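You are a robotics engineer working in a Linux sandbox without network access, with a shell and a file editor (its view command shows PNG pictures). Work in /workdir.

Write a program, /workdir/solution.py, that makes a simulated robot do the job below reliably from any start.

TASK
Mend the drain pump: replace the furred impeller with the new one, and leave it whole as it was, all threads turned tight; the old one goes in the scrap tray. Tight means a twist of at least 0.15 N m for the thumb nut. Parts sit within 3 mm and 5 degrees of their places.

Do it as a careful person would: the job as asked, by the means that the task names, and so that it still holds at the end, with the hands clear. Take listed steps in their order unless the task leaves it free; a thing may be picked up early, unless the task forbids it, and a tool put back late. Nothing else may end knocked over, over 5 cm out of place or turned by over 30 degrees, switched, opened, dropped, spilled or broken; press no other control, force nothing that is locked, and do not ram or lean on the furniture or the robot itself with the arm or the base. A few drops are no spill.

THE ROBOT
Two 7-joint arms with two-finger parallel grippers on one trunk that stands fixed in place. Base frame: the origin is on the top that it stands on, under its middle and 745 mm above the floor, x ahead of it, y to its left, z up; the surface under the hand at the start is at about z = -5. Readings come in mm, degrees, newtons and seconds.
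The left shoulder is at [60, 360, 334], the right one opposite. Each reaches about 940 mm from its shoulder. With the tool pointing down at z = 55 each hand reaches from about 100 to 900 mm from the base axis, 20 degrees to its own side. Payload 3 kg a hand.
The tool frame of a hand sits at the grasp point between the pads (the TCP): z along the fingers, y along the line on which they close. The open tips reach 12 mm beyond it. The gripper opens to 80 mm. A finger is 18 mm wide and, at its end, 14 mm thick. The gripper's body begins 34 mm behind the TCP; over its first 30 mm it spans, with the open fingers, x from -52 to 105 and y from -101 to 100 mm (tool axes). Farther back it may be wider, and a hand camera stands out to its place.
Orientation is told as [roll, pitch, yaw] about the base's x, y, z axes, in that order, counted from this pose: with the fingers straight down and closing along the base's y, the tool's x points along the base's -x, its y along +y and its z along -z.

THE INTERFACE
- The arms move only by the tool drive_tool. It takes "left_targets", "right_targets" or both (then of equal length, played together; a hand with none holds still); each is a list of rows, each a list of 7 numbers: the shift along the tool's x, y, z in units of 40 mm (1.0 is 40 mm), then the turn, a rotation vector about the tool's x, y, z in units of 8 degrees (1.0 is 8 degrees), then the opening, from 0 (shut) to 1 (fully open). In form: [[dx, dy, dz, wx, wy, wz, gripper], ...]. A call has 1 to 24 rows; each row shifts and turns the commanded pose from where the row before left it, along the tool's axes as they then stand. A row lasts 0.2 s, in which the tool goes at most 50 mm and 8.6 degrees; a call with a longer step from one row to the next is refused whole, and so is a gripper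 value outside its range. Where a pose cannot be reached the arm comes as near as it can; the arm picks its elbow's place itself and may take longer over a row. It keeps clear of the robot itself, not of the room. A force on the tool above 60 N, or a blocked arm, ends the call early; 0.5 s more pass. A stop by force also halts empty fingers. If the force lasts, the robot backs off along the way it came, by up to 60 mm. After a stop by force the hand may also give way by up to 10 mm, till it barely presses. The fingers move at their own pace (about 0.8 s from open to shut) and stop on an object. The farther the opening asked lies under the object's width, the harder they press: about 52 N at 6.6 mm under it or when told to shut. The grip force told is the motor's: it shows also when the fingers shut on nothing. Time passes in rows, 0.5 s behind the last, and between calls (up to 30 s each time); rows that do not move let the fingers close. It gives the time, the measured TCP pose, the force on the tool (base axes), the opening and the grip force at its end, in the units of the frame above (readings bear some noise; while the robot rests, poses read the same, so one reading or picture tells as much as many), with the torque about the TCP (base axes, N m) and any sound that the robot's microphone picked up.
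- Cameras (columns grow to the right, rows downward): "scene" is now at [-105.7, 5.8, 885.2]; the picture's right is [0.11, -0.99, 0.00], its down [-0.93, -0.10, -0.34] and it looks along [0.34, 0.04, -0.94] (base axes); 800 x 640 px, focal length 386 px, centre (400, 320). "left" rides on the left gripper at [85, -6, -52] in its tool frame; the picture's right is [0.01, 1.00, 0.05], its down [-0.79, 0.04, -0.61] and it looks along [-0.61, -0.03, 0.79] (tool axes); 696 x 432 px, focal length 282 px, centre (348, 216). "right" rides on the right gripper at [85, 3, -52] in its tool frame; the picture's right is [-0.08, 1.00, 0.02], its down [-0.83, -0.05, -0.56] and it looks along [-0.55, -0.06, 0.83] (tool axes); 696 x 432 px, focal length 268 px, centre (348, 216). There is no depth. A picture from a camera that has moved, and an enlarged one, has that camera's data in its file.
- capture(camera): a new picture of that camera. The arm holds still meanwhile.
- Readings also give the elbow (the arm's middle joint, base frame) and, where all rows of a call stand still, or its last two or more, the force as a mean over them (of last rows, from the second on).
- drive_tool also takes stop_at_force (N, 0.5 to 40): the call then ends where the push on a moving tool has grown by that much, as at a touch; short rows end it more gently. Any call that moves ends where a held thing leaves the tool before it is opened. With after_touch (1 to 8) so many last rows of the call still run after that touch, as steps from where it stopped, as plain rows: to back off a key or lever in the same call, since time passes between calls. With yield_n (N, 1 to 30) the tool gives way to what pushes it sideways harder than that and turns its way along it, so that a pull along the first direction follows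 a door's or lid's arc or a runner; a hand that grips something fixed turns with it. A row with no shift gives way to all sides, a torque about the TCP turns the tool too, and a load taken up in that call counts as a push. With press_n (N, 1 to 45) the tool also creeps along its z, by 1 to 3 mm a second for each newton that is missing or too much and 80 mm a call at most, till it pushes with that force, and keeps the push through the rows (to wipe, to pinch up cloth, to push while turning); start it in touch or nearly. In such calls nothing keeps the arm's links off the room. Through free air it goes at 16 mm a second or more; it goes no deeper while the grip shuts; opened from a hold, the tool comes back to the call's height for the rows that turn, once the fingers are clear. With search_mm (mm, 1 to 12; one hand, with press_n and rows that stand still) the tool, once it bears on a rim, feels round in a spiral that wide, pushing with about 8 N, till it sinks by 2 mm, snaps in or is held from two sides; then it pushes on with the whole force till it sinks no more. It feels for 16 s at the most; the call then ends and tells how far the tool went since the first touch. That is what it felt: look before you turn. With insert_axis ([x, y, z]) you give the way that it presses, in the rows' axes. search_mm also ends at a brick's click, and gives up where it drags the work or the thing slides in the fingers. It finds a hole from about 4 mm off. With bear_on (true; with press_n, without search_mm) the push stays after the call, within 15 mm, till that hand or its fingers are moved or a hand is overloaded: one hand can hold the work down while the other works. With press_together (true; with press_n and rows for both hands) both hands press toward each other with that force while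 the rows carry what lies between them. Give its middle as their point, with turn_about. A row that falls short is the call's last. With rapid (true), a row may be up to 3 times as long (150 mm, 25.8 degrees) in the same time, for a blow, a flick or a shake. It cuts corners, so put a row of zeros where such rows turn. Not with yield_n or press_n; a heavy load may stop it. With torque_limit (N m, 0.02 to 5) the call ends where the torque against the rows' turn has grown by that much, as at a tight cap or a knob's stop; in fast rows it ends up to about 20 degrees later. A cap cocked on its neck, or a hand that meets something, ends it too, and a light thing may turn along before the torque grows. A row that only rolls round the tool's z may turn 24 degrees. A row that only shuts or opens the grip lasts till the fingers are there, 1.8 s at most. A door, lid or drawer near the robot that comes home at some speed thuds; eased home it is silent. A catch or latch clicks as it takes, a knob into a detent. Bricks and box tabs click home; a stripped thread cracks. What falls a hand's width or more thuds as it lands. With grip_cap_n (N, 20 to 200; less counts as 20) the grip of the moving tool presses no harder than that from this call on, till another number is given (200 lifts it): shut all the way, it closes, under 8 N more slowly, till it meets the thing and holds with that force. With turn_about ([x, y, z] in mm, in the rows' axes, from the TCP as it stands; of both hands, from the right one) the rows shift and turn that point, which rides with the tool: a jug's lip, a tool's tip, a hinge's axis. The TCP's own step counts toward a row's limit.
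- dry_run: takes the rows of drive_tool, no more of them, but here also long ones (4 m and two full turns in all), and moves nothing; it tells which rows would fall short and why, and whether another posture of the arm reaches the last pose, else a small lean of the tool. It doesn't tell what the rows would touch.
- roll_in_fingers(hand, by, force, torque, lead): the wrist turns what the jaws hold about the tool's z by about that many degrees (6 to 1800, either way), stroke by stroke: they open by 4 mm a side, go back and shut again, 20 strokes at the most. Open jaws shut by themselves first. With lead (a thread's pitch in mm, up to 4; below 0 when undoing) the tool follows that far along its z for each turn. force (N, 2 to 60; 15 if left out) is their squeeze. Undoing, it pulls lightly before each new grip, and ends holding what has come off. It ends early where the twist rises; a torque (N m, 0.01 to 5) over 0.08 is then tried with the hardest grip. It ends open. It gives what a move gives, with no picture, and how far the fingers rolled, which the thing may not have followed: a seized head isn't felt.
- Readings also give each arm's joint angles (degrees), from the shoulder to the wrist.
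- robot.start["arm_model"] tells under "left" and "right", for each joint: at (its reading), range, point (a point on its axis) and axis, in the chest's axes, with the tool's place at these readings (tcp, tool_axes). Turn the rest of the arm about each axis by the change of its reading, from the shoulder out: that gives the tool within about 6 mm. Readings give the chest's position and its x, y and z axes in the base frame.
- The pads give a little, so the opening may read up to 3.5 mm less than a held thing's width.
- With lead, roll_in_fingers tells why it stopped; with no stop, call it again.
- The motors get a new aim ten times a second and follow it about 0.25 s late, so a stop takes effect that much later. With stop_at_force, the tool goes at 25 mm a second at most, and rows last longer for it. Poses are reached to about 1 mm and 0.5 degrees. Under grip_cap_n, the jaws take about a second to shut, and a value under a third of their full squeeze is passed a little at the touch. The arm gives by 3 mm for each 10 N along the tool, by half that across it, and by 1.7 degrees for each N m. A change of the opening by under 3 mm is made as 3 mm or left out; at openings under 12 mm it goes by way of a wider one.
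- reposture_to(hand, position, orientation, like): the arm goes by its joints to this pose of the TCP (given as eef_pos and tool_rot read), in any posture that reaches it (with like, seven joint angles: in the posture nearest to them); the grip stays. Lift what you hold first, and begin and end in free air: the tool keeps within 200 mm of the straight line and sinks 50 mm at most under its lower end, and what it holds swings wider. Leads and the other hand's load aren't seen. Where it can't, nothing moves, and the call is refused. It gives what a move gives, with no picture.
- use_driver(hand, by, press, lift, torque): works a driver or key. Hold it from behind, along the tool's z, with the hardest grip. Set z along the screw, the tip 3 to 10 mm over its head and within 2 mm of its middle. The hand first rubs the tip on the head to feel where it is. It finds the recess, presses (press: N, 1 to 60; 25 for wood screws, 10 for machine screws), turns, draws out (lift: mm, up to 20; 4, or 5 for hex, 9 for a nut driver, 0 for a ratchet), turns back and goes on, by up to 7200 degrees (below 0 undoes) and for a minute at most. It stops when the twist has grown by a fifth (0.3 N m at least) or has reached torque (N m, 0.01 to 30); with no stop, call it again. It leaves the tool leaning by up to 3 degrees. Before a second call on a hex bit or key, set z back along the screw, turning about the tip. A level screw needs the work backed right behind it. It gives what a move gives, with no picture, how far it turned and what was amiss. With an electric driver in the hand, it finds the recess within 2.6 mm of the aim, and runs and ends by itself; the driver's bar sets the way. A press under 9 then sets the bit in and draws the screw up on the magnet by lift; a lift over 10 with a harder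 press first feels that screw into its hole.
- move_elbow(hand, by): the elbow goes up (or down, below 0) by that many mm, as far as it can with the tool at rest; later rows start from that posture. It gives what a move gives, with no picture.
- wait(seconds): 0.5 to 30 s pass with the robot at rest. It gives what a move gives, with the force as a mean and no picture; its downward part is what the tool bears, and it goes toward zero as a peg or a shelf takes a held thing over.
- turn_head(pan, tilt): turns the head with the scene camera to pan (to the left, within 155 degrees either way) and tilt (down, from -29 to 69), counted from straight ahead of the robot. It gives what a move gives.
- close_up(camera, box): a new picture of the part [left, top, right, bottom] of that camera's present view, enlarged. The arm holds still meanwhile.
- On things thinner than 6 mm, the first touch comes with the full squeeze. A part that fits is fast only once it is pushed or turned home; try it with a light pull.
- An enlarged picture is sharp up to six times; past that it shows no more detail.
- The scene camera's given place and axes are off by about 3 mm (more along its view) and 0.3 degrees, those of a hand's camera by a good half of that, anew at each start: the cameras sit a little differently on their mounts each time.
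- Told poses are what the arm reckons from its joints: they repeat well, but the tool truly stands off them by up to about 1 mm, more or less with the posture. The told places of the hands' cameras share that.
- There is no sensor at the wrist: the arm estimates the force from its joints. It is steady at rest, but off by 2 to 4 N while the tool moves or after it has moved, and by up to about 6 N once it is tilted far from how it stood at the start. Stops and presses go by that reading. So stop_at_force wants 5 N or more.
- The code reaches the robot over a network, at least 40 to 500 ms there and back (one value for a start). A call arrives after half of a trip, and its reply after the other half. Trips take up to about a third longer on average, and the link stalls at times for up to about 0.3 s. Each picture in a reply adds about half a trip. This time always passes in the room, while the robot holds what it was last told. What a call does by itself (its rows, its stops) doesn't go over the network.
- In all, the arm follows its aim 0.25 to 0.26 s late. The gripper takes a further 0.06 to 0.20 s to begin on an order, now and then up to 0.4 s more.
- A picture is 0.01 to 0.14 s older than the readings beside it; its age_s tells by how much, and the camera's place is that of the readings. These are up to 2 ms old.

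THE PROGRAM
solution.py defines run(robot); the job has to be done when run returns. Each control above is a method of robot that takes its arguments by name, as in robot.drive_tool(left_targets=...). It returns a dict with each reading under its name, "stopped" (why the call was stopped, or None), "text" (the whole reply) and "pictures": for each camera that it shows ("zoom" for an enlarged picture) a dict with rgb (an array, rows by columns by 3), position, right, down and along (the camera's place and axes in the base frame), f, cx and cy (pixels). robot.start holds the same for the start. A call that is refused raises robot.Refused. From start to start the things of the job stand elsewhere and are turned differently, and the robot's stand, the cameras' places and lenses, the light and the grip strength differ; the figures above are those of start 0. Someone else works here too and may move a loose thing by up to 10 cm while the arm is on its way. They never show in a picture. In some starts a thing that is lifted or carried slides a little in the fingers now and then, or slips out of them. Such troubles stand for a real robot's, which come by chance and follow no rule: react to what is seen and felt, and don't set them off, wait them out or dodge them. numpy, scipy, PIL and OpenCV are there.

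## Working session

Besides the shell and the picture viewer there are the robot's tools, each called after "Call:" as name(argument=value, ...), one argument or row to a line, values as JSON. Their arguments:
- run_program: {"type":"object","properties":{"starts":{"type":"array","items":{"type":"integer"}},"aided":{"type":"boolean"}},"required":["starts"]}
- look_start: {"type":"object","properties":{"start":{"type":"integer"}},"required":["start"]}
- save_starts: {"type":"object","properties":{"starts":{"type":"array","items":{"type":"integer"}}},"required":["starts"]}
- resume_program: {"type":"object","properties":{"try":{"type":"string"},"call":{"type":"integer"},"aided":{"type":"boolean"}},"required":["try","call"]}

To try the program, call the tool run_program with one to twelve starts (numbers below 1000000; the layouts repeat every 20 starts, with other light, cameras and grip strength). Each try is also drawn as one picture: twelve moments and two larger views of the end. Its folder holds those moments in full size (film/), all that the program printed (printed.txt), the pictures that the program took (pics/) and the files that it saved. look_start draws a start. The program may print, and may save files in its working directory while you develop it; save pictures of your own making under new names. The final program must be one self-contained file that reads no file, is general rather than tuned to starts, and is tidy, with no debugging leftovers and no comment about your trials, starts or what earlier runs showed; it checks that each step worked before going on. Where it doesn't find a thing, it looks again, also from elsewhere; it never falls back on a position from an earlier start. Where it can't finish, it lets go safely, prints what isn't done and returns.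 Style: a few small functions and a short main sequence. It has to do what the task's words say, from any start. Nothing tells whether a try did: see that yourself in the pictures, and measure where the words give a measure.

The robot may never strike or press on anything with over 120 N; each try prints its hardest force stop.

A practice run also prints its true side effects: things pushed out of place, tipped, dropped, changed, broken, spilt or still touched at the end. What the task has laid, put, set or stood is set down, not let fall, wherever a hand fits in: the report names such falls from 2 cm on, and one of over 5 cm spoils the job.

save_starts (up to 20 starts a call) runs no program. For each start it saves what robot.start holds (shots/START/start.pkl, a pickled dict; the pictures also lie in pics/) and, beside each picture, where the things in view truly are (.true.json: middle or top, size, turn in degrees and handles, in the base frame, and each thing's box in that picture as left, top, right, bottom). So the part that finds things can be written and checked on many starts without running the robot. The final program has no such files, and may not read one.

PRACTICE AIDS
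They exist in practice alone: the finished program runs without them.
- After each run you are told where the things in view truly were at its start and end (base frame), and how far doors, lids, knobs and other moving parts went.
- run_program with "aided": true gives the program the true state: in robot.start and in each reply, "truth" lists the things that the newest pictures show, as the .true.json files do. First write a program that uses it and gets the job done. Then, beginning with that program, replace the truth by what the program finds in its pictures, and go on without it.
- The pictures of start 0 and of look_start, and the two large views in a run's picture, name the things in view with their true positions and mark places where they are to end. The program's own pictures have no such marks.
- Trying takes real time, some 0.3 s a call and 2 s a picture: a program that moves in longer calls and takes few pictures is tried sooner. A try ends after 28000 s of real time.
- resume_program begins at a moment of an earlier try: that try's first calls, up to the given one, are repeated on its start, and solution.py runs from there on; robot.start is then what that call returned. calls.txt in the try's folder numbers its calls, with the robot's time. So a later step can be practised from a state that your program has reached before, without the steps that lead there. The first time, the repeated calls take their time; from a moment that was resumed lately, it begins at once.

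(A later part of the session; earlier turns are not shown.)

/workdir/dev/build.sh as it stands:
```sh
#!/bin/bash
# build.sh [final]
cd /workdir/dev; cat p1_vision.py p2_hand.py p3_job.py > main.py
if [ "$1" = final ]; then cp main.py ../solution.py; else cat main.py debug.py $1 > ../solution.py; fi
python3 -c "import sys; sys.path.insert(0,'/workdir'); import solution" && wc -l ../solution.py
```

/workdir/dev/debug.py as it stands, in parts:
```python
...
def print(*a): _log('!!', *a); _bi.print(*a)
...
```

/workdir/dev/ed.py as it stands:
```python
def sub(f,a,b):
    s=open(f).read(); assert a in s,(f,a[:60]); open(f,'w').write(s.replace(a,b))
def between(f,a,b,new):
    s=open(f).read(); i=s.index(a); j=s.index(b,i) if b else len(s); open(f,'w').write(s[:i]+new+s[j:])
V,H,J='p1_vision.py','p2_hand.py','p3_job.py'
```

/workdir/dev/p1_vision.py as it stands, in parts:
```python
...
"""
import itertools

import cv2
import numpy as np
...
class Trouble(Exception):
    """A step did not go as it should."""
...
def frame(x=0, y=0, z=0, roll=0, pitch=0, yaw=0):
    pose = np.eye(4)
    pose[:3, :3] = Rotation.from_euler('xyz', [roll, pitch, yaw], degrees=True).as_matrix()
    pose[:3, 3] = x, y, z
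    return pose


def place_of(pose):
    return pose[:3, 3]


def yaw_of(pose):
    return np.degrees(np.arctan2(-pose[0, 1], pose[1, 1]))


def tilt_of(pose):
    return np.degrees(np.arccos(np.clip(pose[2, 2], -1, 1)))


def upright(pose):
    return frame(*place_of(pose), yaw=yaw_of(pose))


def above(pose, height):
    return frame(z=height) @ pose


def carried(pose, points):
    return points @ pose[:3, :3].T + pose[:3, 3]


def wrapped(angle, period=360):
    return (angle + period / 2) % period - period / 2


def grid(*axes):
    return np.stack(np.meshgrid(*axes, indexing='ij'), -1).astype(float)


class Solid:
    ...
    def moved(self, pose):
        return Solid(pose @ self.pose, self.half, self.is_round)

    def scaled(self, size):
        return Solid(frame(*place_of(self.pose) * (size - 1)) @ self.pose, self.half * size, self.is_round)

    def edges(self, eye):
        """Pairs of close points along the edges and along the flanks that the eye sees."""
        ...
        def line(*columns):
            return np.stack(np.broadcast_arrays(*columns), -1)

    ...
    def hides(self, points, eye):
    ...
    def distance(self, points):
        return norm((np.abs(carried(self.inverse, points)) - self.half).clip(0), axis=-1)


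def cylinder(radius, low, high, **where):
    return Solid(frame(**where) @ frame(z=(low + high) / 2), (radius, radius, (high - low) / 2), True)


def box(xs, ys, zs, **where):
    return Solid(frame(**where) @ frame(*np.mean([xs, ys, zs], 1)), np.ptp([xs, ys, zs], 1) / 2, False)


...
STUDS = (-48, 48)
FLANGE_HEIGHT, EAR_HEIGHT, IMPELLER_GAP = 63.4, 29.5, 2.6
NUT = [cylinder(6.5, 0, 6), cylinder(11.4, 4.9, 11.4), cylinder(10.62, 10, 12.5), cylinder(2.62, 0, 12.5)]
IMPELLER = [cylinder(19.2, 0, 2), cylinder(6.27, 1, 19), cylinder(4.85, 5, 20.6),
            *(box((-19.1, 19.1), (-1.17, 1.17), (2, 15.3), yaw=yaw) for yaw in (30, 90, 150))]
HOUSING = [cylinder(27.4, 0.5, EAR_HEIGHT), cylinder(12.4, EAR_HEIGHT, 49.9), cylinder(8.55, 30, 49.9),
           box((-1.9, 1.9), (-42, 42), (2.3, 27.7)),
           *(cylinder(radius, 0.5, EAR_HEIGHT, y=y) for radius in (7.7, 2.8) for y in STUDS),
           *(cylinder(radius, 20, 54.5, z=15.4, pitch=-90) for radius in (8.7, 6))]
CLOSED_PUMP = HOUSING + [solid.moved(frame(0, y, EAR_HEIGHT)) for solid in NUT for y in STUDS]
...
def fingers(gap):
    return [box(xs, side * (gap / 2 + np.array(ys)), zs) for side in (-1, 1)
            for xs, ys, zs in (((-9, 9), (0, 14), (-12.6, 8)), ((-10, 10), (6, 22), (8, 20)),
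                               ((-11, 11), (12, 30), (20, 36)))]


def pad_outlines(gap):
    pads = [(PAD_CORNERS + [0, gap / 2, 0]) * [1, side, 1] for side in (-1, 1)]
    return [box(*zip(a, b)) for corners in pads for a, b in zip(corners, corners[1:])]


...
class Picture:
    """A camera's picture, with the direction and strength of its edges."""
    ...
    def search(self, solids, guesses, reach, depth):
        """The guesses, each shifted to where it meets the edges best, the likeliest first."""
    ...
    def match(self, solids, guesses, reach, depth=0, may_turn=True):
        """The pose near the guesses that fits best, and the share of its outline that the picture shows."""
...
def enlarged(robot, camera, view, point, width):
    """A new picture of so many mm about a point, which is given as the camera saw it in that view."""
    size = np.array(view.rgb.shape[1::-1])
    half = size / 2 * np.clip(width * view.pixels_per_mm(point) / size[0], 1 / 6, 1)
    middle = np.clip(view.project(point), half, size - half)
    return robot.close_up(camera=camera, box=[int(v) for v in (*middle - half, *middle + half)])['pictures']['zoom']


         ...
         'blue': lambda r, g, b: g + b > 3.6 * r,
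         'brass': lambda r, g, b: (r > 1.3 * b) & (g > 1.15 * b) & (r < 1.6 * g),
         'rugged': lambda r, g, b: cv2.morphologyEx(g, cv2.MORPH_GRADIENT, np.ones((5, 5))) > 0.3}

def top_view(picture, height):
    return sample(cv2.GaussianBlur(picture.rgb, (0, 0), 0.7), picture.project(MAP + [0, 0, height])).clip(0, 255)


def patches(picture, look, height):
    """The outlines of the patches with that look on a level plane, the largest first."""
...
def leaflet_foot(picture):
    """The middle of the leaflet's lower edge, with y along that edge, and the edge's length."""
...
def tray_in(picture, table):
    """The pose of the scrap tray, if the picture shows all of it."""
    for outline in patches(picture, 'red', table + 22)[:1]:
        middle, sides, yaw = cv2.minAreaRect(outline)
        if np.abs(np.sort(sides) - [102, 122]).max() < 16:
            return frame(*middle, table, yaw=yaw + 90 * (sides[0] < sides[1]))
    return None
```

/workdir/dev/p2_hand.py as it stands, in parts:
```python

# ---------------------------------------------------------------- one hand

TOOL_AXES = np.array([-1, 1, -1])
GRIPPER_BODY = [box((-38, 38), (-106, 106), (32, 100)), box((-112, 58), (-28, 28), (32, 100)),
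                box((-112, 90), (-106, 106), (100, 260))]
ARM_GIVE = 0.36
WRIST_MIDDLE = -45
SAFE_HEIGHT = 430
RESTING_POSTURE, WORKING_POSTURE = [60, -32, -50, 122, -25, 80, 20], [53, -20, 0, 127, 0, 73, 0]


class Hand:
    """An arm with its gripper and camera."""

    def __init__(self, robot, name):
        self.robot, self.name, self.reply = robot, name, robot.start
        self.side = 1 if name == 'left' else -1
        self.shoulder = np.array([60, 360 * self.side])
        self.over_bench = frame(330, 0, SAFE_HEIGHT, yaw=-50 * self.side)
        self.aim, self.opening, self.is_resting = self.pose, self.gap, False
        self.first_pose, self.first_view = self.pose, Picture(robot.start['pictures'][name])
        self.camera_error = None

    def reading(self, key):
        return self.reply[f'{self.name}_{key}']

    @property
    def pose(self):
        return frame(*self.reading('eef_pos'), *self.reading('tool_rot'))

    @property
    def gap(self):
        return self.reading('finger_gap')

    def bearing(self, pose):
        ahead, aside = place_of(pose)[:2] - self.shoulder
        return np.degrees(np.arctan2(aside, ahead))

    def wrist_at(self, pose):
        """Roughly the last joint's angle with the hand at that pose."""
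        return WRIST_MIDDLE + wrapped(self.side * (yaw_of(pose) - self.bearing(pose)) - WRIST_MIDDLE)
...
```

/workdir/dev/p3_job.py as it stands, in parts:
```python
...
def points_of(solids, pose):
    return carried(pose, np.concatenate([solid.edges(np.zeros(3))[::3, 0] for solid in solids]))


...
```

View /workdir/tmp/a.png

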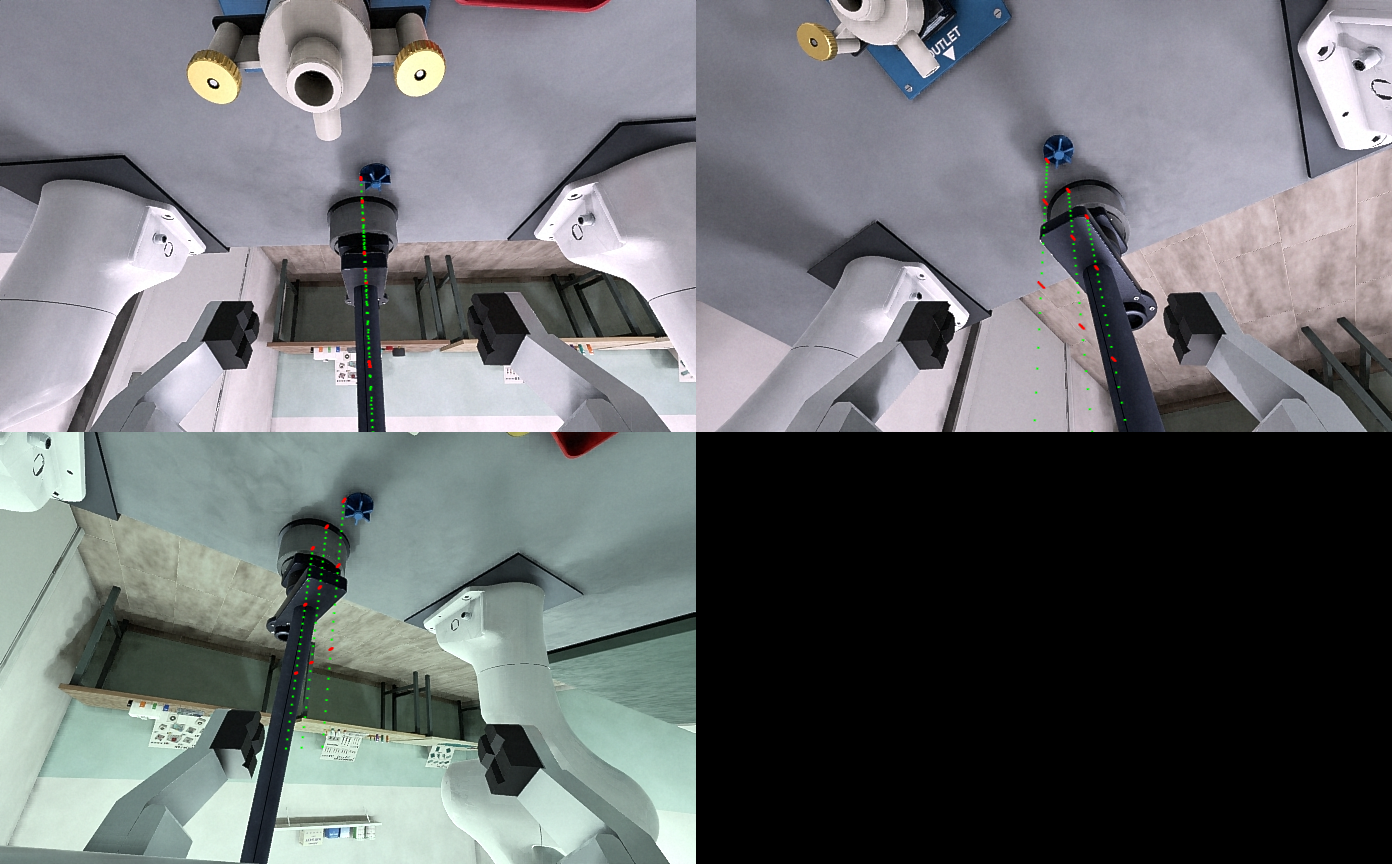

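```bash
cd /workdir/dev && mkdir -p old && cp p1_vision.py p2_hand.py p3_job.py old/ && python3 - <<'E'
from ed import *
# ---------- vision
between(V,"         'brass': lambda","\n\n\ndef top_view","""         'brass': lambda r, g, b: (r > 1.3 * b) & (g > 1.15 * b) & (r < 1.6 * g)}""")
sub(V,"import itertools\n","import itertools\nfrom contextlib import suppress\n")
sub(V,"""def cylinder(radius""","""def points_of(solids):
    return np.concatenate([solid.edges(np.zeros(3))[::3, 0] for solid in solids])


def cylinder(radius""")
open(H,'w').write('''

# ---------------------------------------------------------------- one hand

TOOL_AXES = np.array([-1, 1, -1])
GRIPPER_BODY = [box((-24, 24), (-101, 101), (34, 60)), box((-32, 32), (-103, 103), (50, 100)),
                box((-105, 52), (-20, 20), (34, 100)), box((-90, 90), (-90, 90), (100, 150)),
                box((-125, 125), (-125, 125), (150, 270))]
CAMERA, WRIST = np.array([-85, 0, 52]), np.array([0, 0, 210])
WRIST_MIDDLE = -45
SAFE_HEIGHT = 430
RESTING, READY = [60, -32, -50, 122, -25, 80, 20], [53, -20, 0, 127, 0, 73, 0]


class Hand:
    """An arm with its gripper and camera."""

    def __init__(self, robot, name):
        self.robot, self.name, self.reply = robot, name, robot.start
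        self.side = 1 if name == 'left' else -1
        self.shoulder = np.array([60, 360 * self.side])
        self.over_bench = frame(330, 0, SAFE_HEIGHT, yaw=-50 * self.side)
        self.out_of_the_way = frame(520, 380 * self.side, SAFE_HEIGHT)
        self.aim, self.opening, self.posture = self.pose, self.gap, None
        self.first_pose, self.first_view = self.pose, Picture(robot.start['pictures'][name])
        self.camera_error = None

    def reading(self, key):
        return self.reply[f'{self.name}_{key}']

    @property
    def pose(self):
        return frame(*self.reading('eef_pos'), *self.reading('tool_rot'))

    @property
    def gap(self):
        return self.reading('finger_gap')

    def bearing(self, pose):
        ahead, aside = carried(pose, WRIST)[:2] - self.shoulder
        return np.degrees(np.arctan2(aside, ahead))

    def awkwardness(self, pose):
        """A cost for a twisted wrist and a folded arm; infinite near the ends of their ranges."""
        twist = wrapped(self.side * (yaw_of(pose) - self.bearing(pose)) - WRIST_MIDDLE)
        stretch = norm(carried(pose, WRIST)[:2] - self.shoulder)
        return abs(twist + WRIST_MIDDLE) + 2 * max(0, 420 - stretch) if abs(twist) < 140 and stretch > 315 else np.inf

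    def coordinates(self, pose):
        """Place, roll, pitch and yaw, with the yaw counted the way that the wrist can turn."""
        roll, pitch, yaw = Rotation.from_matrix(pose[:3, :3]).as_euler('xyz', degrees=True)
        near = self.bearing(pose) + self.side * WRIST_MIDDLE
        if abs(wrapped(yaw - yaw_of(self.aim))) < 15:
            near = self.bearing(self.aim) + self.side * self.reading('joint angles')[6]
        return np.r_[place_of(pose), roll, pitch, near + wrapped(yaw - near)]

    def track(self, start, goal, step, turn=8):
        """Poses along the straight way, at most so many mm and degrees apart."""
        start, goal = self.coordinates(start), self.coordinates(goal)
        change = np.abs(goal - start)
        count = int(max(norm(change[:3]) / step, change[3:].sum() / turn)) + 2
        return [frame(*point) for point in np.linspace(start, goal, count)]

    def rows(self, track):
        steps = [inv(a) @ b for a, b in zip(track, track[1:])]
        return [np.r_[place_of(step) * TOOL_AXES / 40,
                      Rotation.from_matrix(step[:3, :3]).as_rotvec(degrees=True) * TOOL_AXES / 8,
                      min(self.opening / 80, 1)].tolist() for step in steps]

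    def call(self, control, **arguments):
        try:
            return getattr(self.robot, control)(**arguments)
        except self.robot.Refused as refusal:
            raise Trouble(refusal) from refusal

    def can_reach(self, stops):
        rows = [row for a, b in zip(stops, stops[1:]) for row in self.rows(self.track(a, b, 400, 90))]
        with suppress(Trouble):
            return self.call('dry_run', **{f'{self.name}_targets': rows})['text'].startswith('every row is in reach')
        return False

    def act(self, control, **arguments):
        """Runs one of the robot's own routines with this hand and tells why it stopped."""
        self.reply = self.call(control, hand=self.name, **arguments)
        self.aim = self.pose
        return self.reply['stopped'] or ''

    def drive(self, track, **options):
        """Follows a track; tells whether a touch that was asked for ended it."""
        self.posture = None
        self.reply = self.call('drive_tool', **{f'{self.name}_targets': self.rows(track)}, **options)
        stopped = self.reply['stopped'] or ('out of reach' if 'out of reach' in self.reply['text'] else '')
        lag = place_of(self.pose) - place_of(track[-1])
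        twist = Rotation.from_matrix((inv(track[-1]) @ self.pose)[:3, :3]).as_rotvec(degrees=True)
        self.aim = self.pose if stopped else frame(*lag * 0.4) @ track[-1] @ frame(0, 0, 0, *twist * 0.4)
        if stopped and 'as was asked' not in stopped and 'search_mm' not in options:
            raise Trouble(stopped.split(';')[0])
        return bool(stopped)

    def move(self, pose, step=35, **options):
        track = self.track(self.aim, pose, step)
        return any(self.drive(track[first:first + 25], **options) for first in range(0, len(track) - 1, 24))

    def feel_down(self, depth):
        return self.move(above(self.aim, -depth), step=2.5, stop_at_force=7)

    def feel_for_hole(self):
        self.drive([self.aim] * 14, press_n=10, search_mm=3)

    def creep(self, rise, force):
        """Pulls or pushes in small steps, giving way sideways; tells whether it came so far within that force."""
        command, goal = self.aim, self.pose[2, 3] + rise
        for _ in range(80):
            x, y, z = self.reading('ft_force')
            if abs(z) > force or (goal - self.pose[2, 3]) * rise < 0:
                break
            step = frame(0.1 * x, 0.1 * y, np.sign(rise) * np.clip(0.3 * (force - abs(z)), 1, 3))
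            self.drive([command, step @ command])
            self.aim = command = step @ command
        self.move(self.pose, step=3)
        return abs(z) <= force

    def grip(self, opening):
        self.opening = opening
        self.drive([self.aim] * 2)

    def take_posture(self, pose, posture):
        if self.posture is not posture:
            self.move(above(self.aim, SAFE_HEIGHT - self.aim[2, 3]), step=45)
            self.move(pose, step=45)
            self.act('reposture_to', position=place_of(pose).tolist(), orientation=[0, 0, yaw_of(pose)], like=posture)
            self.posture = posture

    def picture(self, point, width):
        pose = self.pose
        shot = enlarged(self.robot, self.name, self.first_view, carried(self.first_pose @ inv(pose), point), width)
        if self.camera_error is None:
            return Picture(shot)
        return Picture(shot, pose[:3, :3] @ self.camera_error, [solid.moved(pose) for solid in fingers(self.gap)])

    def calibrate(self):
        """Finds where the camera truly sits from how it sees the finger pads."""
        self.grip(20)
        pads, score = self.picture(place_of(self.pose), 130).match(pad_outlines(self.gap), [self.pose], 8, 8, False)
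        if score < 0.7:
            raise Trouble(f'the {self.name} camera does not make out the fingers')
        self.camera_error = -place_of(inv(self.pose) @ pads)
''')
open(J,'w').write('''

# ---------------------------------------------------------------- the loose parts

ROUND = 30
LEANS = (0, 22, -22, 44)
SPARE_OPENING = 11


class Part:
    """A loose part: its shape, how it is gripped, where it is and where it sits in the pump.

    It is pinched across its width at pinch_height, with the TCP at grip_height, and may be so at every pinch_turn.
    travel is its way along shaft or studs; rests are the pitches and spins in which it can lie on the table.
    """

    def __init__(self, name, look, size, seat):
        self.name, self.look, self.seat = name, look, seat
        self.solids = [solid.scaled(size) for solid in self.solids]
        self.width, self.pinch_height, self.travel = self.width * size, self.pinch_height * size, self.travel * size
        self.points = points_of(self.solids)
        self.middle = np.array([0, 0, self.points[:, 2].max() / 2])
        self.radius = norm(self.points - self.middle, axis=1).max()
        self.pose, self.lost_at = seat, None

    @property
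    def centre(self):
        return carried(self.pose, self.middle)

    def lose(self, place):
        self.pose, self.lost_at = None, place

    def height(self):
        return self.pose[2, 3] - self.seat[2, 3]

    def is_engaged(self):
        """Whether it is on its shaft or studs, all the way down or not."""
        x, y, z = place_of(inv(self.seat) @ self.pose)
        return np.hypot(x, y) < 3 and -3 < z < self.travel and tilt_of(self.pose) < 10

    def is_home(self):
        turned = wrapped(yaw_of(self.pose) - yaw_of(self.seat), self.symmetry)
        return self.is_engaged() and self.height() < 1.5 and abs(turned) < 45

    def seatings(self, hold):
        return [self.seat @ frame(yaw=yaw) @ hold for yaw in range(0, 360, self.symmetry)]

    def ways_to_lie(self, spot, step):
        poses = []
        for pitch, spin in self.rests:
            lying = frame(pitch=pitch) @ frame(*-self.middle, yaw=spin)
            lying = above(lying, -carried(lying, self.points)[:, 2].min())
            poses += [frame(*spot, yaw=yaw) @ lying for yaw in range(0, 360 if pitch % 180 else self.symmetry, step)]
        return poses

    def grasps(self, leans):
        """Hand poses that pinch it squarely, on a level line."""
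        turned = [self.pose @ frame(z=self.pinch_height, yaw=yaw) for yaw in range(0, 360, self.pinch_turn)]
        slope = min(abs(pinch[2, 1]) for pinch in turned) + 0.1
        return [above(upright(pinch), self.grip_rise + 2.6 * (lean != 0)) @ frame(pitch=lean)
                for pinch in turned if abs(pinch[2, 1]) < slope for lean in leans]

    def tilt_when_held(self, hold, lean):
        return tilt_of(frame(pitch=lean) @ inv(hold))

    def landings(self, hold, spots, leans):
        """Hand poses that bring it down on the spots, each with a cost."""
        for lean in leans:
            hanging = frame(pitch=lean) @ inv(hold)
            x, y, _ = carried(hanging, self.middle)
            lowest = min(carried(hanging, self.points)[:, 2].min(), -15)
            for (cost, spot), yaw in itertools.product(spots, range(0, 360, 30)):
                yield cost + 4 * abs(lean), [spot @ frame(yaw=yaw) @ frame(-x, -y, -lowest, pitch=lean)]


class Nut(Part):
    solids, symmetry, travel = NUT, ROUND, 11.5
    width, pinch_height, pinch_turn, grip_rise = 22.4, 8.5, 15, 6.5
    rests = [(0, 0), (45, 0), (90, 0), (180, 0)]


class Impeller(Part):
    solids, symmetry, travel = IMPELLER, 60, 15.5
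    width, pinch_height, pinch_turn, grip_rise = 38.3, 8.5, 60, 7
    rests = [(0, 0), (98, 0), (157, 0), (180, 0)]


class Housing(Part):
    solids, symmetry, travel = HOUSING, 360, 41
    width, pinch_height, pinch_turn, grip_rise = 25.2, 40, 15, 4
    rests = [(0, 0), (90, 24), (90, -24), (90, 132), (90, -132)]


# ---------------------------------------------------------------- the bench: what is where, and the ways between

SURE = 0.58
HOVER = frame(z=35)
TRAY = box((-60, 60), (-50, 50), (0, 25))
MOTOR = [box((-70, 55), (-70, 70), (-FLANGE_HEIGHT, -58)), box((-28, 58), (-28, 28), (-58, -6)),
         cylinder(28, -6, 0), box((-7, 7), (-56, 56), (-6, 0)), *(cylinder(2.3, 0, 41, y=y) for y in STUDS)]
PUMP_BULK = box((-32, 60), (-32, 32), (-58, 30))
HEAD_POST = box((-60, 95), (-45, 45), (45, 140))


def is_clear(solids, poses, cloud, margin):
    clouds = (carried(inv(pose), cloud) for pose in poses)
    return all(solid.distance(points).min() > margin for points in clouds for solid in solids)


def likeness(pose, other):
    marks = np.array([WRIST, (40, 0, 0)])
    return max(0, 120 - norm(carried(pose, marks) - carried(other, marks)))


class Bench:
    """Knows where things are, and moves the hands among them."""

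    def __init__(self, robot):
        self.robot, self.hands = robot, [Hand(robot, 'right'), Hand(robot, 'left')]
        self.hand = self.main_hand = self.hands[0]
        self.held = self.hold = self.pump = self.tray = self.leaflet = None
        self.table, self.size, self.scene_error = 0, 1, np.zeros(3)
        self.parts, self.chosen, self.shunned = [], [], []

    def others(self, but):
        return [part for part in self.parts if part not in (but, self.held) and part.pose is not None]

    def obstacles(self, but=None):
        foot, length = self.leaflet
        half = max(length, 460) - length / 2
        sheet = grid(0, np.arange(-half, half, 12), np.arange(0, 360, 12)).reshape(-1, 3)
        return np.concatenate([carried(foot @ frame(pitch=36), sheet), carried(self.pump, points_of(MOTOR)),
                               carried(self.tray, points_of([TRAY])),
                               *(carried(part.pose, part.points) for part in self.others(but))])

    def moving_solids(self):
        load = [solid.moved(inv(self.hold)) for solid in self.held.solids] if self.held else []
        return GRIPPER_BODY + fingers(self.hand.gap) + load

    def route(self, start, goal):
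        """Up, across at the least height that clears everything, and down."""
        if np.abs(self.hand.coordinates(goal) - self.hand.coordinates(start))[[0, 1, 3, 4, 5]].max() < 5:
            return [goal]
        solids, cloud = self.moving_solids(), self.obstacles()
        for level in np.arange(self.table + 60 - points_of(solids)[:, 2].min(), SAFE_HEIGHT, 20):
            up, down = (above(pose, max(0, level - pose[2, 3])) for pose in (start, goal))
            if is_clear(solids, self.hand.track(up, down, 20), cloud, 18):
                break
        return [up] * int(level > start[2, 3]) + [down] * int(level > goal[2, 3]) + [goal]

    def travel(self, goal):
        """Follows the route, feeling its way where that passes close to something."""
        for pose in self.route(self.hand.aim, goal):
            if is_clear(self.moving_solids(), self.hand.track(self.hand.aim, pose, 20)[1:], self.obstacles(), 12):
                self.hand.move(pose)
            elif self.hand.move(pose, step=4, stop_at_force=10):
                raise Trouble('the hand met something on its way')

    def withdraw(self):
        if self.parts and self.hand.posture is None:
            self.travel(self.hand.over_bench)

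    def rest(self):
        """Takes the arms out of each other's way and out of the head's view."""
        self.withdraw()
        for hand in self.hands:
            hand.take_posture(hand.out_of_the_way, RESTING)

    def get_ready(self):
        """Brings the hand over the bench, with the elbow up."""
        self.withdraw()
        self.hand.take_posture(self.hand.over_bench, READY)

    def use(self, hand):
        if hand is not self.hand:
            self.rest()
            self.hand = hand
        if hand.posture is RESTING or (abs(hand.reading('joint angles')[2]) > 40 and not self.held):
            self.get_ready()
        if hand.camera_error is None:
            hand.calibrate()

    def can_visit(self, poses):
        """Whether the arm gets to the poses with some play, and away again; if need be by way of its ready posture."""
        stops = [self.hand.aim]
        for pose in poses:
            stops += self.route(stops[-1], pose @ HOVER) + [pose, frame(x=-10) @ pose @ HOVER]
        if self.hand.can_reach(stops + self.route(stops[-1], self.hand.over_bench)):
            return True
        if self.hand.posture is READY:
            return False
        self.get_ready()
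        return self.can_visit(poses)

    def is_in_sight(self, point, pose):
        screens = [HEAD_POST] + [PUMP_BULK.moved(self.pump)] * int(point[2] < self.table + 35)
        return not any(screen.hides(point[None], carried(pose, CAMERA))[0] for screen in screens)

    def choose(self, options, part=None, hands=None, margins=(14, 3)):
        """The handiest of the options, each a cost and some hand poses, that a hand can reach with room to spare."""
        def roomy(hand, margin):
            costs = [cost + sum(map(hand.awkwardness, poses)) + 200 * (hand is not self.main_hand)
                     + sum(3 * likeness(poses[0], pose) for pose in self.shunned) for cost, poses in options]
            for index in np.argsort(costs)[:np.isfinite(costs).sum()]:
                poses = options[index][1]
                way = poses + [above(pose @ HOVER, rise) for pose in poses for rise in (-15, 15, 45)]
                if is_clear(tips, way, cloud, 1.5) and is_clear(GRIPPER_BODY, way, cloud, margin):
                    yield costs[index], poses

        options, cloud = list(options), self.obstacles(but=part)
        tips = fingers(part.width + SPARE_OPENING if part else 80)
        hands = [self.hand] if self.held else hands or self.hands
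        for margin in margins:
            for hand in sorted(hands, key=lambda hand: next(roomy(hand, margin), [np.inf])[0]):
                for _, self.chosen in itertools.islice(roomy(hand, margin), 50):
                    self.use(hand)
                    if self.can_visit(self.chosen):
                        return self.chosen[0]
        return None

    def free_spots(self, part):
        """Poses on the table with room round the part, each with a cost."""
        spots = grid(np.arange(160, 560, 30), np.arange(-330, 360, 30), self.table).reshape(-1, 3)
        cloud = self.obstacles(but=part)
        room = np.maximum(part.radius + 30, (1.5 * cloud[:, 2]).clip(0, 90))
        keep_off = [(np.zeros(2), 200), (self.hands[0].shoulder, 350), (self.hands[1].shoulder, 240)]
        if isinstance(part, Housing):
            keep_off += [(place_of(thing)[:2], 135) for thing in [self.tray, self.parts[-1].pose] if thing is not None]
        return [(norm(spot - place_of(self.pump)), frame(*spot)) for spot in spots
                if all(norm(spot[:2] - cloud[:, :2], axis=1) > room)
                and all(norm(spot[:2] - middle) > distance for middle, distance in keep_off)]

    def tray_spots(self):
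        return [(3 * np.hypot(x, y), self.tray @ frame(x, y, 4)) for x in (0, -22, 22) for y in (0, -15, 15)]

    # ------------------------------------------------------------ looking

    def overview(self, pan=0, point=(290, 0, 0), width=1150):
        self.rest()
        self.robot.turn_head(pan=pan, tilt=66)
        view = Picture(self.robot.capture(camera='scene')['pictures']['scene'])
        return Picture(enlarged(self.robot, 'scene', view, np.array(point), width), self.scene_error)

    def spots(self, picture, look, height, largest):
        """The middles of the patches with that look, leaving out what is printed on the leaflet."""
        foot, length = self.leaflet
        sheet = box((0, 1), (-length / 2, length / 2), (0, 350), pitch=36).moved(foot)
        for outline in patches(picture, look, height):
            middle, radius = cv2.minEnclosingCircle(outline)
            spot = np.r_[middle, height]
            if radius < largest and not sheet.hides((2 * spot - picture.eye)[None], picture.eye)[0]:
                yield spot

    def survey(self):
        """Finds leaflet, tray and pump from the head."""
        for pan in (0, 20, -20):
            picture = self.overview(pan)
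            self.leaflet, self.tray = leaflet_foot(picture), tray_in(picture, self.table)
            if self.leaflet is None or self.tray is None:
                continue
            for a, b in itertools.combinations(self.spots(picture, 'brass', 100, 60), 2):
                if 55 < norm(a - b) < 115:
                    middle = (a + b) / 2 - [0, 0, 42]
                    guesses = [frame(*middle, yaw=yaw) for yaw in range(0, 360, 6)]
                    pump, score = self.overview(pan, middle, 250).match(CLOSED_PUMP, guesses, 24, may_turn=False)
                    ray = place_of(pump) - picture.eye
                    self.pump = frame(*ray * (middle[2] - pump[2, 3]) / ray[2]) @ pump
                    if score > 0.45:
                        return
        raise Trouble('the head camera does not show pump, tray and leaflet')

    def measure_pump(self):
        """Two views from the hand give the pump's place and size, and with them the table's height."""
        eyes, rays, middle = [], [], carried(self.pump, np.array([-10, 0, 25]))
        self.use(self.main_hand)
        self.hand.grip(80)
        for aside in (-50, 50):
            self.travel(frame(*middle + [10, aside, 85], yaw=10))
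            picture = self.hand.picture(middle, 230)
            pose, score = picture.match(CLOSED_PUMP, [self.pump @ frame(yaw=yaw) for yaw in (-8, -4, 0, 4, 8)], 24, 16)
            if score < SURE:
                raise Trouble('the hand camera does not make out the pump')
            eyes.append(picture.eye)
            rays.append(place_of(pose) - picture.eye)
        self.size = norm(eyes[0] - eyes[1]) / norm(rays[0] - rays[1])
        pump = frame(*np.mean(eyes, 0) + self.size * np.mean(rays, 0), yaw=yaw_of(pose))
        shift = place_of(pump) - place_of(self.pump)
        self.pump, self.table = pump, pump[2, 3] - FLANGE_HEIGHT * self.size
        self.scene_error = shift
        self.tray = frame(*shift[:2], self.table) @ self.tray
        self.leaflet = frame(*shift[:2], self.table) @ self.leaflet[0], self.leaflet[1]

    def view_from_above(self, point, heights=(65, 100, 150)):
        """Brings the hand's camera over a point; tells whether that could be done."""
        views = [(2 * (height + back), frame(*point, yaw=yaw) @ frame(-back, 0, height))
                 for height in heights for back in (0, 60) for yaw in range(0, 360, 30)]
        view = self.choose(((cost, [view]) for cost, view in views if self.is_in_sight(point, view)), margins=[14])
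        if view is not None:
            self.travel(view)
            self.hand.grip(0 if self.held else 80)
        return view is not None

    def sees(self, part, guesses, reach, depth, sure=SURE):
        """Takes a close picture of the part; notes its pose if it is near one of the guesses."""
        picture = self.hand.picture(carried(guesses[0], part.middle), 3.2 * (part.radius + reach) + 15)
        pose, score = picture.match(part.solids, guesses, reach, depth)
        if score > sure:
            part.pose = pose @ frame(yaw=yaw_of(inv(pose) @ guesses[0]) * (part.symmetry == ROUND))
        return score > sure

    def check(self, part):
        if not self.sees(part, [part.pose], 8, 8):
            raise Trouble(f'the {part.name} is not where it should be')

    def confirms(self, part):
        """Whether a new picture shows the part where it is thought to be, whichever way round."""
        return self.sees(part, [part.pose @ frame(yaw=yaw) for yaw in range(0, part.symmetry, 180)], 8, 8)

    def wide_views(self, part):
        """Pictures from the head, then from the hand: of where the part went missing and where the head cannot see."""
        yield self.overview()
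        for point in (part.lost_at, place_of(self.pump) + [80, 0, 0], (110, 0)):
            point = None if point is None else np.r_[point[:2], self.table + 36]
            if point is not None and self.view_from_above(point, heights=(130, 180)):
                yield self.hand.picture(point, 600)

    def whereabouts(self, part):
        """Where the pictures show something of the part's colour or, near where it went missing, of its shape."""
        for picture in self.wide_views(part):
            if part.look:
                yield from self.spots(picture, part.look, self.table + part.middle[2], part.radius + 15)
            if part.lost_at is not None:
                around = grid((-100, 0, 100), (-100, 0, 100), self.table).reshape(-1, 3) + part.lost_at * [1, 1, 0]
                guesses = [pose for spot in around for pose in part.ways_to_lie(spot, 12)]
                yield from (carried(pose, part.middle) for pose in picture.search(part.solids, guesses, 50, 0)[:6])

    def find(self, part):
        """Looks at the part where it was, and for it if it is not there."""
        if part.pose is not None:
            if self.view_from_above(part.centre) and self.confirms(part):
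                return
            part.lose(part.centre)
        known = [other.centre for other in self.others(but=part)]
        for spot in self.whereabouts(part):
            if all(norm(spot - other) > 12 for other in known) and self.view_from_above(spot):
                if self.sees(part, part.ways_to_lie((*spot[:2], self.table), 6), 16, 8) and self.confirms(part):
                    if all(norm(part.centre - other.centre) > 10 for other in self.others(but=part)):
                        return
                part.pose = None
                known.append(spot)
        raise Trouble(f'the {part.name} is not to be seen')

    def find_tray(self):
        tray = None
        if self.view_from_above(place_of(self.tray), heights=(190, 240)):
            tray = tray_in(self.hand.picture(place_of(self.tray), 600), self.table)
        if tray is None:
            tray = tray_in(self.overview(), self.table)
        if tray is None:
            raise Trouble('the scrap tray is not to be seen')
        self.tray = tray


# ---------------------------------------------------------------- handling

PITCH, SNUG, TIGHT = 0.7, 0.17, 0.26
FIRM, GENTLE = 47, 15


def reach_round(bench, part, grasp):
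    """Brings the open fingers down on either side of the part, looking again on the way."""
    if grasp is None:
        raise Trouble(f'no hand has room to grip the {part.name}')
    hand, hold, lean = bench.hand, inv(part.pose) @ grasp, inv(upright(grasp)) @ grasp
    hand.grip(part.width + SPARE_OPENING)
    bench.travel(grasp @ HOVER)
    bench.check(part)
    grasp = upright(part.pose @ hold) @ lean
    hand.move(grasp @ frame(z=28))
    if hand.move(grasp, step=4, stop_at_force=10):
        raise Trouble(f'the fingers met something by the {part.name}')
    bench.check(part)


def turn_nut(bench, nut, degrees, torque):
    """Some strokes on a nut that lies between the open fingers; tells why they ended."""
    hand = bench.hand
    hand.move(frame(*place_of(nut.pose), yaw=yaw_of(hand.aim)) @ frame(z=nut.pinch_height + nut.grip_rise), step=2)
    why = hand.act('roll_in_fingers', by=degrees, force=30, lead=PITCH if degrees > 0 else -PITCH, torque=torque)
    hand.opening = 0 if 'come off' in why else hand.gap
    bench.check(nut)
    return why


def pick(bench, part, grasp):
    """Takes the part up, unscrewing it or drawing it off if need be."""
    reach_round(bench, part, grasp)
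    hand, is_engaged = bench.hand, part.is_engaged()
    if is_engaged and isinstance(part, Nut):
        if not any('come off' in turn_nut(bench, part, -1800, 1) for _ in range(8)):
            raise Trouble('the thumb nut does not come off')
    hand.grip(0)
    if abs(hand.gap + 1.2 - part.width) > 3:
        raise Trouble(f'the fingers did not close squarely on the {part.name}')
    hold = inv(part.pose) @ hand.pose
    if is_engaged and not hand.creep(part.travel + 1 - part.height(), FIRM):
        raise Trouble(f'the {part.name} is stuck')
    bench.held, bench.hold = part, hold
    hand.move(hand.aim @ frame(z=15), step=4)


def sees_hold(bench):
    """Looks at how the part now lies in the fingers."""
    part, hand = bench.held, bench.hand
    guesses = [hand.pose @ frame(pitch=pitch, yaw=yaw) @ inv(bench.hold)
               for pitch in (0, -6, 6, -14, 14, -24, 24) for yaw in (0, -6, 6)]
    if hand.gap < 3:
        raise Trouble(f'the {part.name} has left the fingers')
    part.pose = guesses[0]
    is_seen = bench.sees(part, guesses, 8, 10, sure=0.5)
    bench.hold = inv(part.pose) @ hand.pose
    return is_seen


def release(bench):
    hand, bench.held = bench.hand, None
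    hand.grip(hand.gap + SPARE_OPENING)
    hand.move(hand.aim @ HOVER, step=15)


def set_down(bench, spots, leans=None):
    """Sets the held part down on one of the spots; as upright as can be, unless leans are given."""
    part, hand = bench.held, bench.hand
    sees_hold(bench)
    leans = leans or [min(LEANS, key=lambda lean: part.tilt_when_held(bench.hold, lean))]
    landing = bench.choose(part.landings(bench.hold, spots, leans), part)
    if landing is None:
        raise Trouble(f'the hand cannot set the {part.name} down there')
    bench.travel(above(landing, 35))
    hand.feel_down(42)
    sees_hold(bench)
    if carried(part.pose, part.points)[:, 2].min() > bench.table + 15:
        raise Trouble(f'the {part.name} met something on its way down')
    release(bench)
    if tilt_of(part.pose) > 10:
        part.lose(part.centre)
    bench.find(part)


def line_up(bench, target):
    """Brings the held part to the target, by sight."""
    part = bench.held
    bench.travel(above(target, 12) @ bench.hold)
    for _ in range(4):
        if not sees_hold(bench) or tilt_of(bench.hold) > 15:
            raise Trouble(f'the {part.name} does not lie well in the fingers')
        errors = carried(part.pose, part.points) - carried(target, part.points)
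        if norm(errors[:, :2], axis=1).max() < 0.5 and np.abs(errors[:, 2]).max() < 3:
            return
        bench.hand.move(target @ bench.hold, step=8)


def recover(bench):
    """After a mishap: sets down what is still held, lets go and backs off."""
    if bench.held and bench.hand.gap > 3:
        with suppress(Trouble):
            if bench.hand.creep(bench.held.travel + 10, FIRM):
                return set_down(bench, bench.free_spots(bench.held))
    hand, part = bench.hand, bench.held
    with suppress(Trouble):
        if part:
            part.lose(place_of(hand.pose))
        if part and hand.gap > 3:
            hand.feel_down(hand.aim[2, 3] - bench.table)
            part.pose = hand.pose @ inv(bench.hold)
    for lean in (0, 5, 5):
        with suppress(Trouble):
            hand.move(frame(*place_of(hand.aim), pitch=lean) @ frame(*-place_of(hand.aim)) @ hand.aim)
            return release(bench)


# ---------------------------------------------------------------- the steps of the repair

def get_to_know(bench):
    bench.survey()
    bench.measure_pump()
    size, pump = bench.size, bench.pump
    bench.parts = [*(Nut('thumb nut', 'brass', size, pump @ frame(0, y * size, EAR_HEIGHT * size)) for y in STUDS),
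                   Housing('housing', None, size, pump),
                   Impeller('furred impeller', 'brass', size, above(pump, IMPELLER_GAP * size)),
                   Impeller('new impeller', 'blue', size, above(pump, IMPELLER_GAP * size))]


def spot_spare(bench, impeller):
    impeller.lose(None)
    spot = next(bench.whereabouts(impeller), None)
    if spot is None:
        impeller.lose(place_of(bench.pump))
        bench.find(impeller)
    else:
        impeller.pose = frame(*spot - impeller.middle)


def lay_aside(bench, part):
    """Brings a part to a free spot, setting it upright as far as the hand can lean."""
    def cost(grasp):
        return 4 * tilt_of(grasp) + 20 * min(part.tilt_when_held(inv(part.pose) @ grasp, lean) for lean in LEANS)

    bench.find(part)
    options = [(cost(grasp), [grasp]) for grasp in part.grasps(LEANS[:1] if part.is_engaged() else LEANS)
               if bench.is_in_sight(part.centre, grasp)]
    pick(bench, part, bench.choose(options, part))
    set_down(bench, bench.free_spots(part))


def take_squarely(bench, part, hand, destinations=lambda hold: [[]]):
    """Takes an upright part from straight above, first laying it somewhere better if need be."""
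    for _ in range(4):
        bench.find(part)
        options = [(0, [grasp, *destination]) for grasp in part.grasps([0]) if bench.is_in_sight(part.centre, grasp)
                   for destination in destinations(inv(upright(part.pose)) @ grasp) if tilt_of(part.pose) < 10]
        grasp = bench.choose(options, part, [hand], [3 if part.is_engaged() else 10])
        if grasp is not None:
            return pick(bench, part, grasp)
        lay_aside(bench, part)
    raise Trouble(f'the {part.name} cannot be taken squarely')


def scrap(bench, impeller):
    if bench.choose(impeller.landings(frame(z=15), bench.tray_spots(), LEANS[:3]), impeller) is None:
        bench.find_tray()
        raise Trouble('no hand reaches the scrap tray')
    take_squarely(bench, impeller, bench.hand)
    bench.find_tray()
    set_down(bench, bench.tray_spots(), LEANS[:3])
    bench.find_tray()
    if TRAY.moved(bench.tray).distance(impeller.centre) > 0:
        raise Trouble('the furred impeller is not in the tray')


def put_on(bench, part):
    """Sets a part on its shaft or studs, still holding it."""
    hand = bench.main_hand
    take_squarely(bench, part, hand, lambda hold: [[seating] for seating in part.seatings(hold)])
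    sees_hold(bench)
    seating = bench.choose([(0, [seating]) for seating in part.seatings(bench.hold)], part)
    if seating is None:
        raise Trouble(f'the hand cannot bring the {part.name} to its seat')
    line_up(bench, above(seating @ inv(bench.hold), part.travel + 5))
    hand.feel_down(part.travel + 9)
    sees_hold(bench)
    if part.height() > part.travel - 2.5:
        hand.feel_for_hole()
        sees_hold(bench)
    if not part.is_engaged():
        raise Trouble(f'the {part.name} does not go on')


def fit_impeller(bench, impeller):
    """Pushes the impeller onto its shaft in the grip, then home by its hub with the shut fingers."""
    put_on(bench, impeller)
    hand = bench.hand
    hand.creep(-impeller.height() - 2, FIRM)
    sees_hold(bench)
    release(bench)
    bench.check(impeller)
    hand.grip(0)
    hand.move(frame(*place_of(impeller.pose) + [0, 0, 38], yaw=yaw_of(hand.aim)), step=4)
    hand.creep(-impeller.height() - 8, FIRM)
    hand.move(above(hand.aim, 10))
    bench.find(impeller)
    if not impeller.is_home():
        raise Trouble('the new impeller is not home')


def fit_housing(bench, housing):
    put_on(bench, housing)
    bench.hand.creep(-housing.height() - 2, GENTLE)
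    sees_hold(bench)
    release(bench)
    bench.find(housing)
    if not housing.is_home():
        raise Trouble('the housing is not down on its seat')


def fit_nut(bench, nut):
    put_on(bench, nut)
    release(bench)
    reach_round(bench, nut, bench.choose([(0, [grasp]) for grasp in nut.grasps([0])], nut))
    if not any('torque asked for' in turn_nut(bench, nut, 900, SNUG) for _ in range(6)):
        raise Trouble('the thumb nut does not get tight')
    if not nut.is_home():
        raise Trouble('the thumb nut sticks above the housing')
    turn_nut(bench, nut, 60, TIGHT)
    release(bench)


def persist(bench, step, *arguments):
    """Does a step, beginning it anew with a free hand, and in another way, whenever something goes wrong."""
    bench.shunned = []
    for _ in range(6):
        try:
            step(bench, *arguments)
            return True
        except Trouble as trouble:
            print(f'{step.__name__}: {trouble}')
            bench.shunned += bench.chosen[:1]
            recover(bench)
    return False


def run(robot):
    bench = Bench(robot)
    if not persist(bench, get_to_know):
        return print('Not done: the whole repair.')
    first_nut, second_nut, housing, old, new = bench.parts
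    steps = [(spot_spare, new), (lay_aside, first_nut), (lay_aside, second_nut), (lay_aside, housing), (scrap, old),
             (fit_impeller, new), (fit_housing, housing), (fit_nut, first_nut), (fit_nut, second_nut)]
    for step, part in itertools.dropwhile(lambda step: persist(bench, *step), steps):
        print(f'Not done: {step.__name__}, {part.name}.')
    persist(bench, Bench.rest)
''')
E
./build.sh
```

```text
1103 ../solution.py
```

```bash
cd /workdir; ls; ls dev; cat dev/build.sh; wc -l dev/p*.py
```

```text
dev
pics
runs
shots
solution.py
start0
tmp
base.py
build.sh
core.py
debug.py
ed.py
g1.py
g2.py
g3.py
g4.py
geo.py
kin.py
lg.py
main.py
mont.py
old
p1_vision.py
p2_hand.py
p3_job.py
shape.py
sl.sh
t1.py
t2.py
t3.py
t4.py
t5.py
vt.py
x_post.py
x_press.py
x_shape.py
#!/bin/bash
# build.sh [final]
cd /workdir/dev; cat p1_vision.py p2_hand.py p3_job.py > main.py
if [ "$1" = final ]; then cp main.py ../solution.py; else cat main.py debug.py $1 > ../solution.py; fi
python3 -c "import sys; sys.path.insert(0,'/workdir'); import solution" && wc -l ../solution.py
  282 dev/p1_vision.py
  147 dev/p2_hand.py
  621 dev/p3_job.py
 1050 total
```

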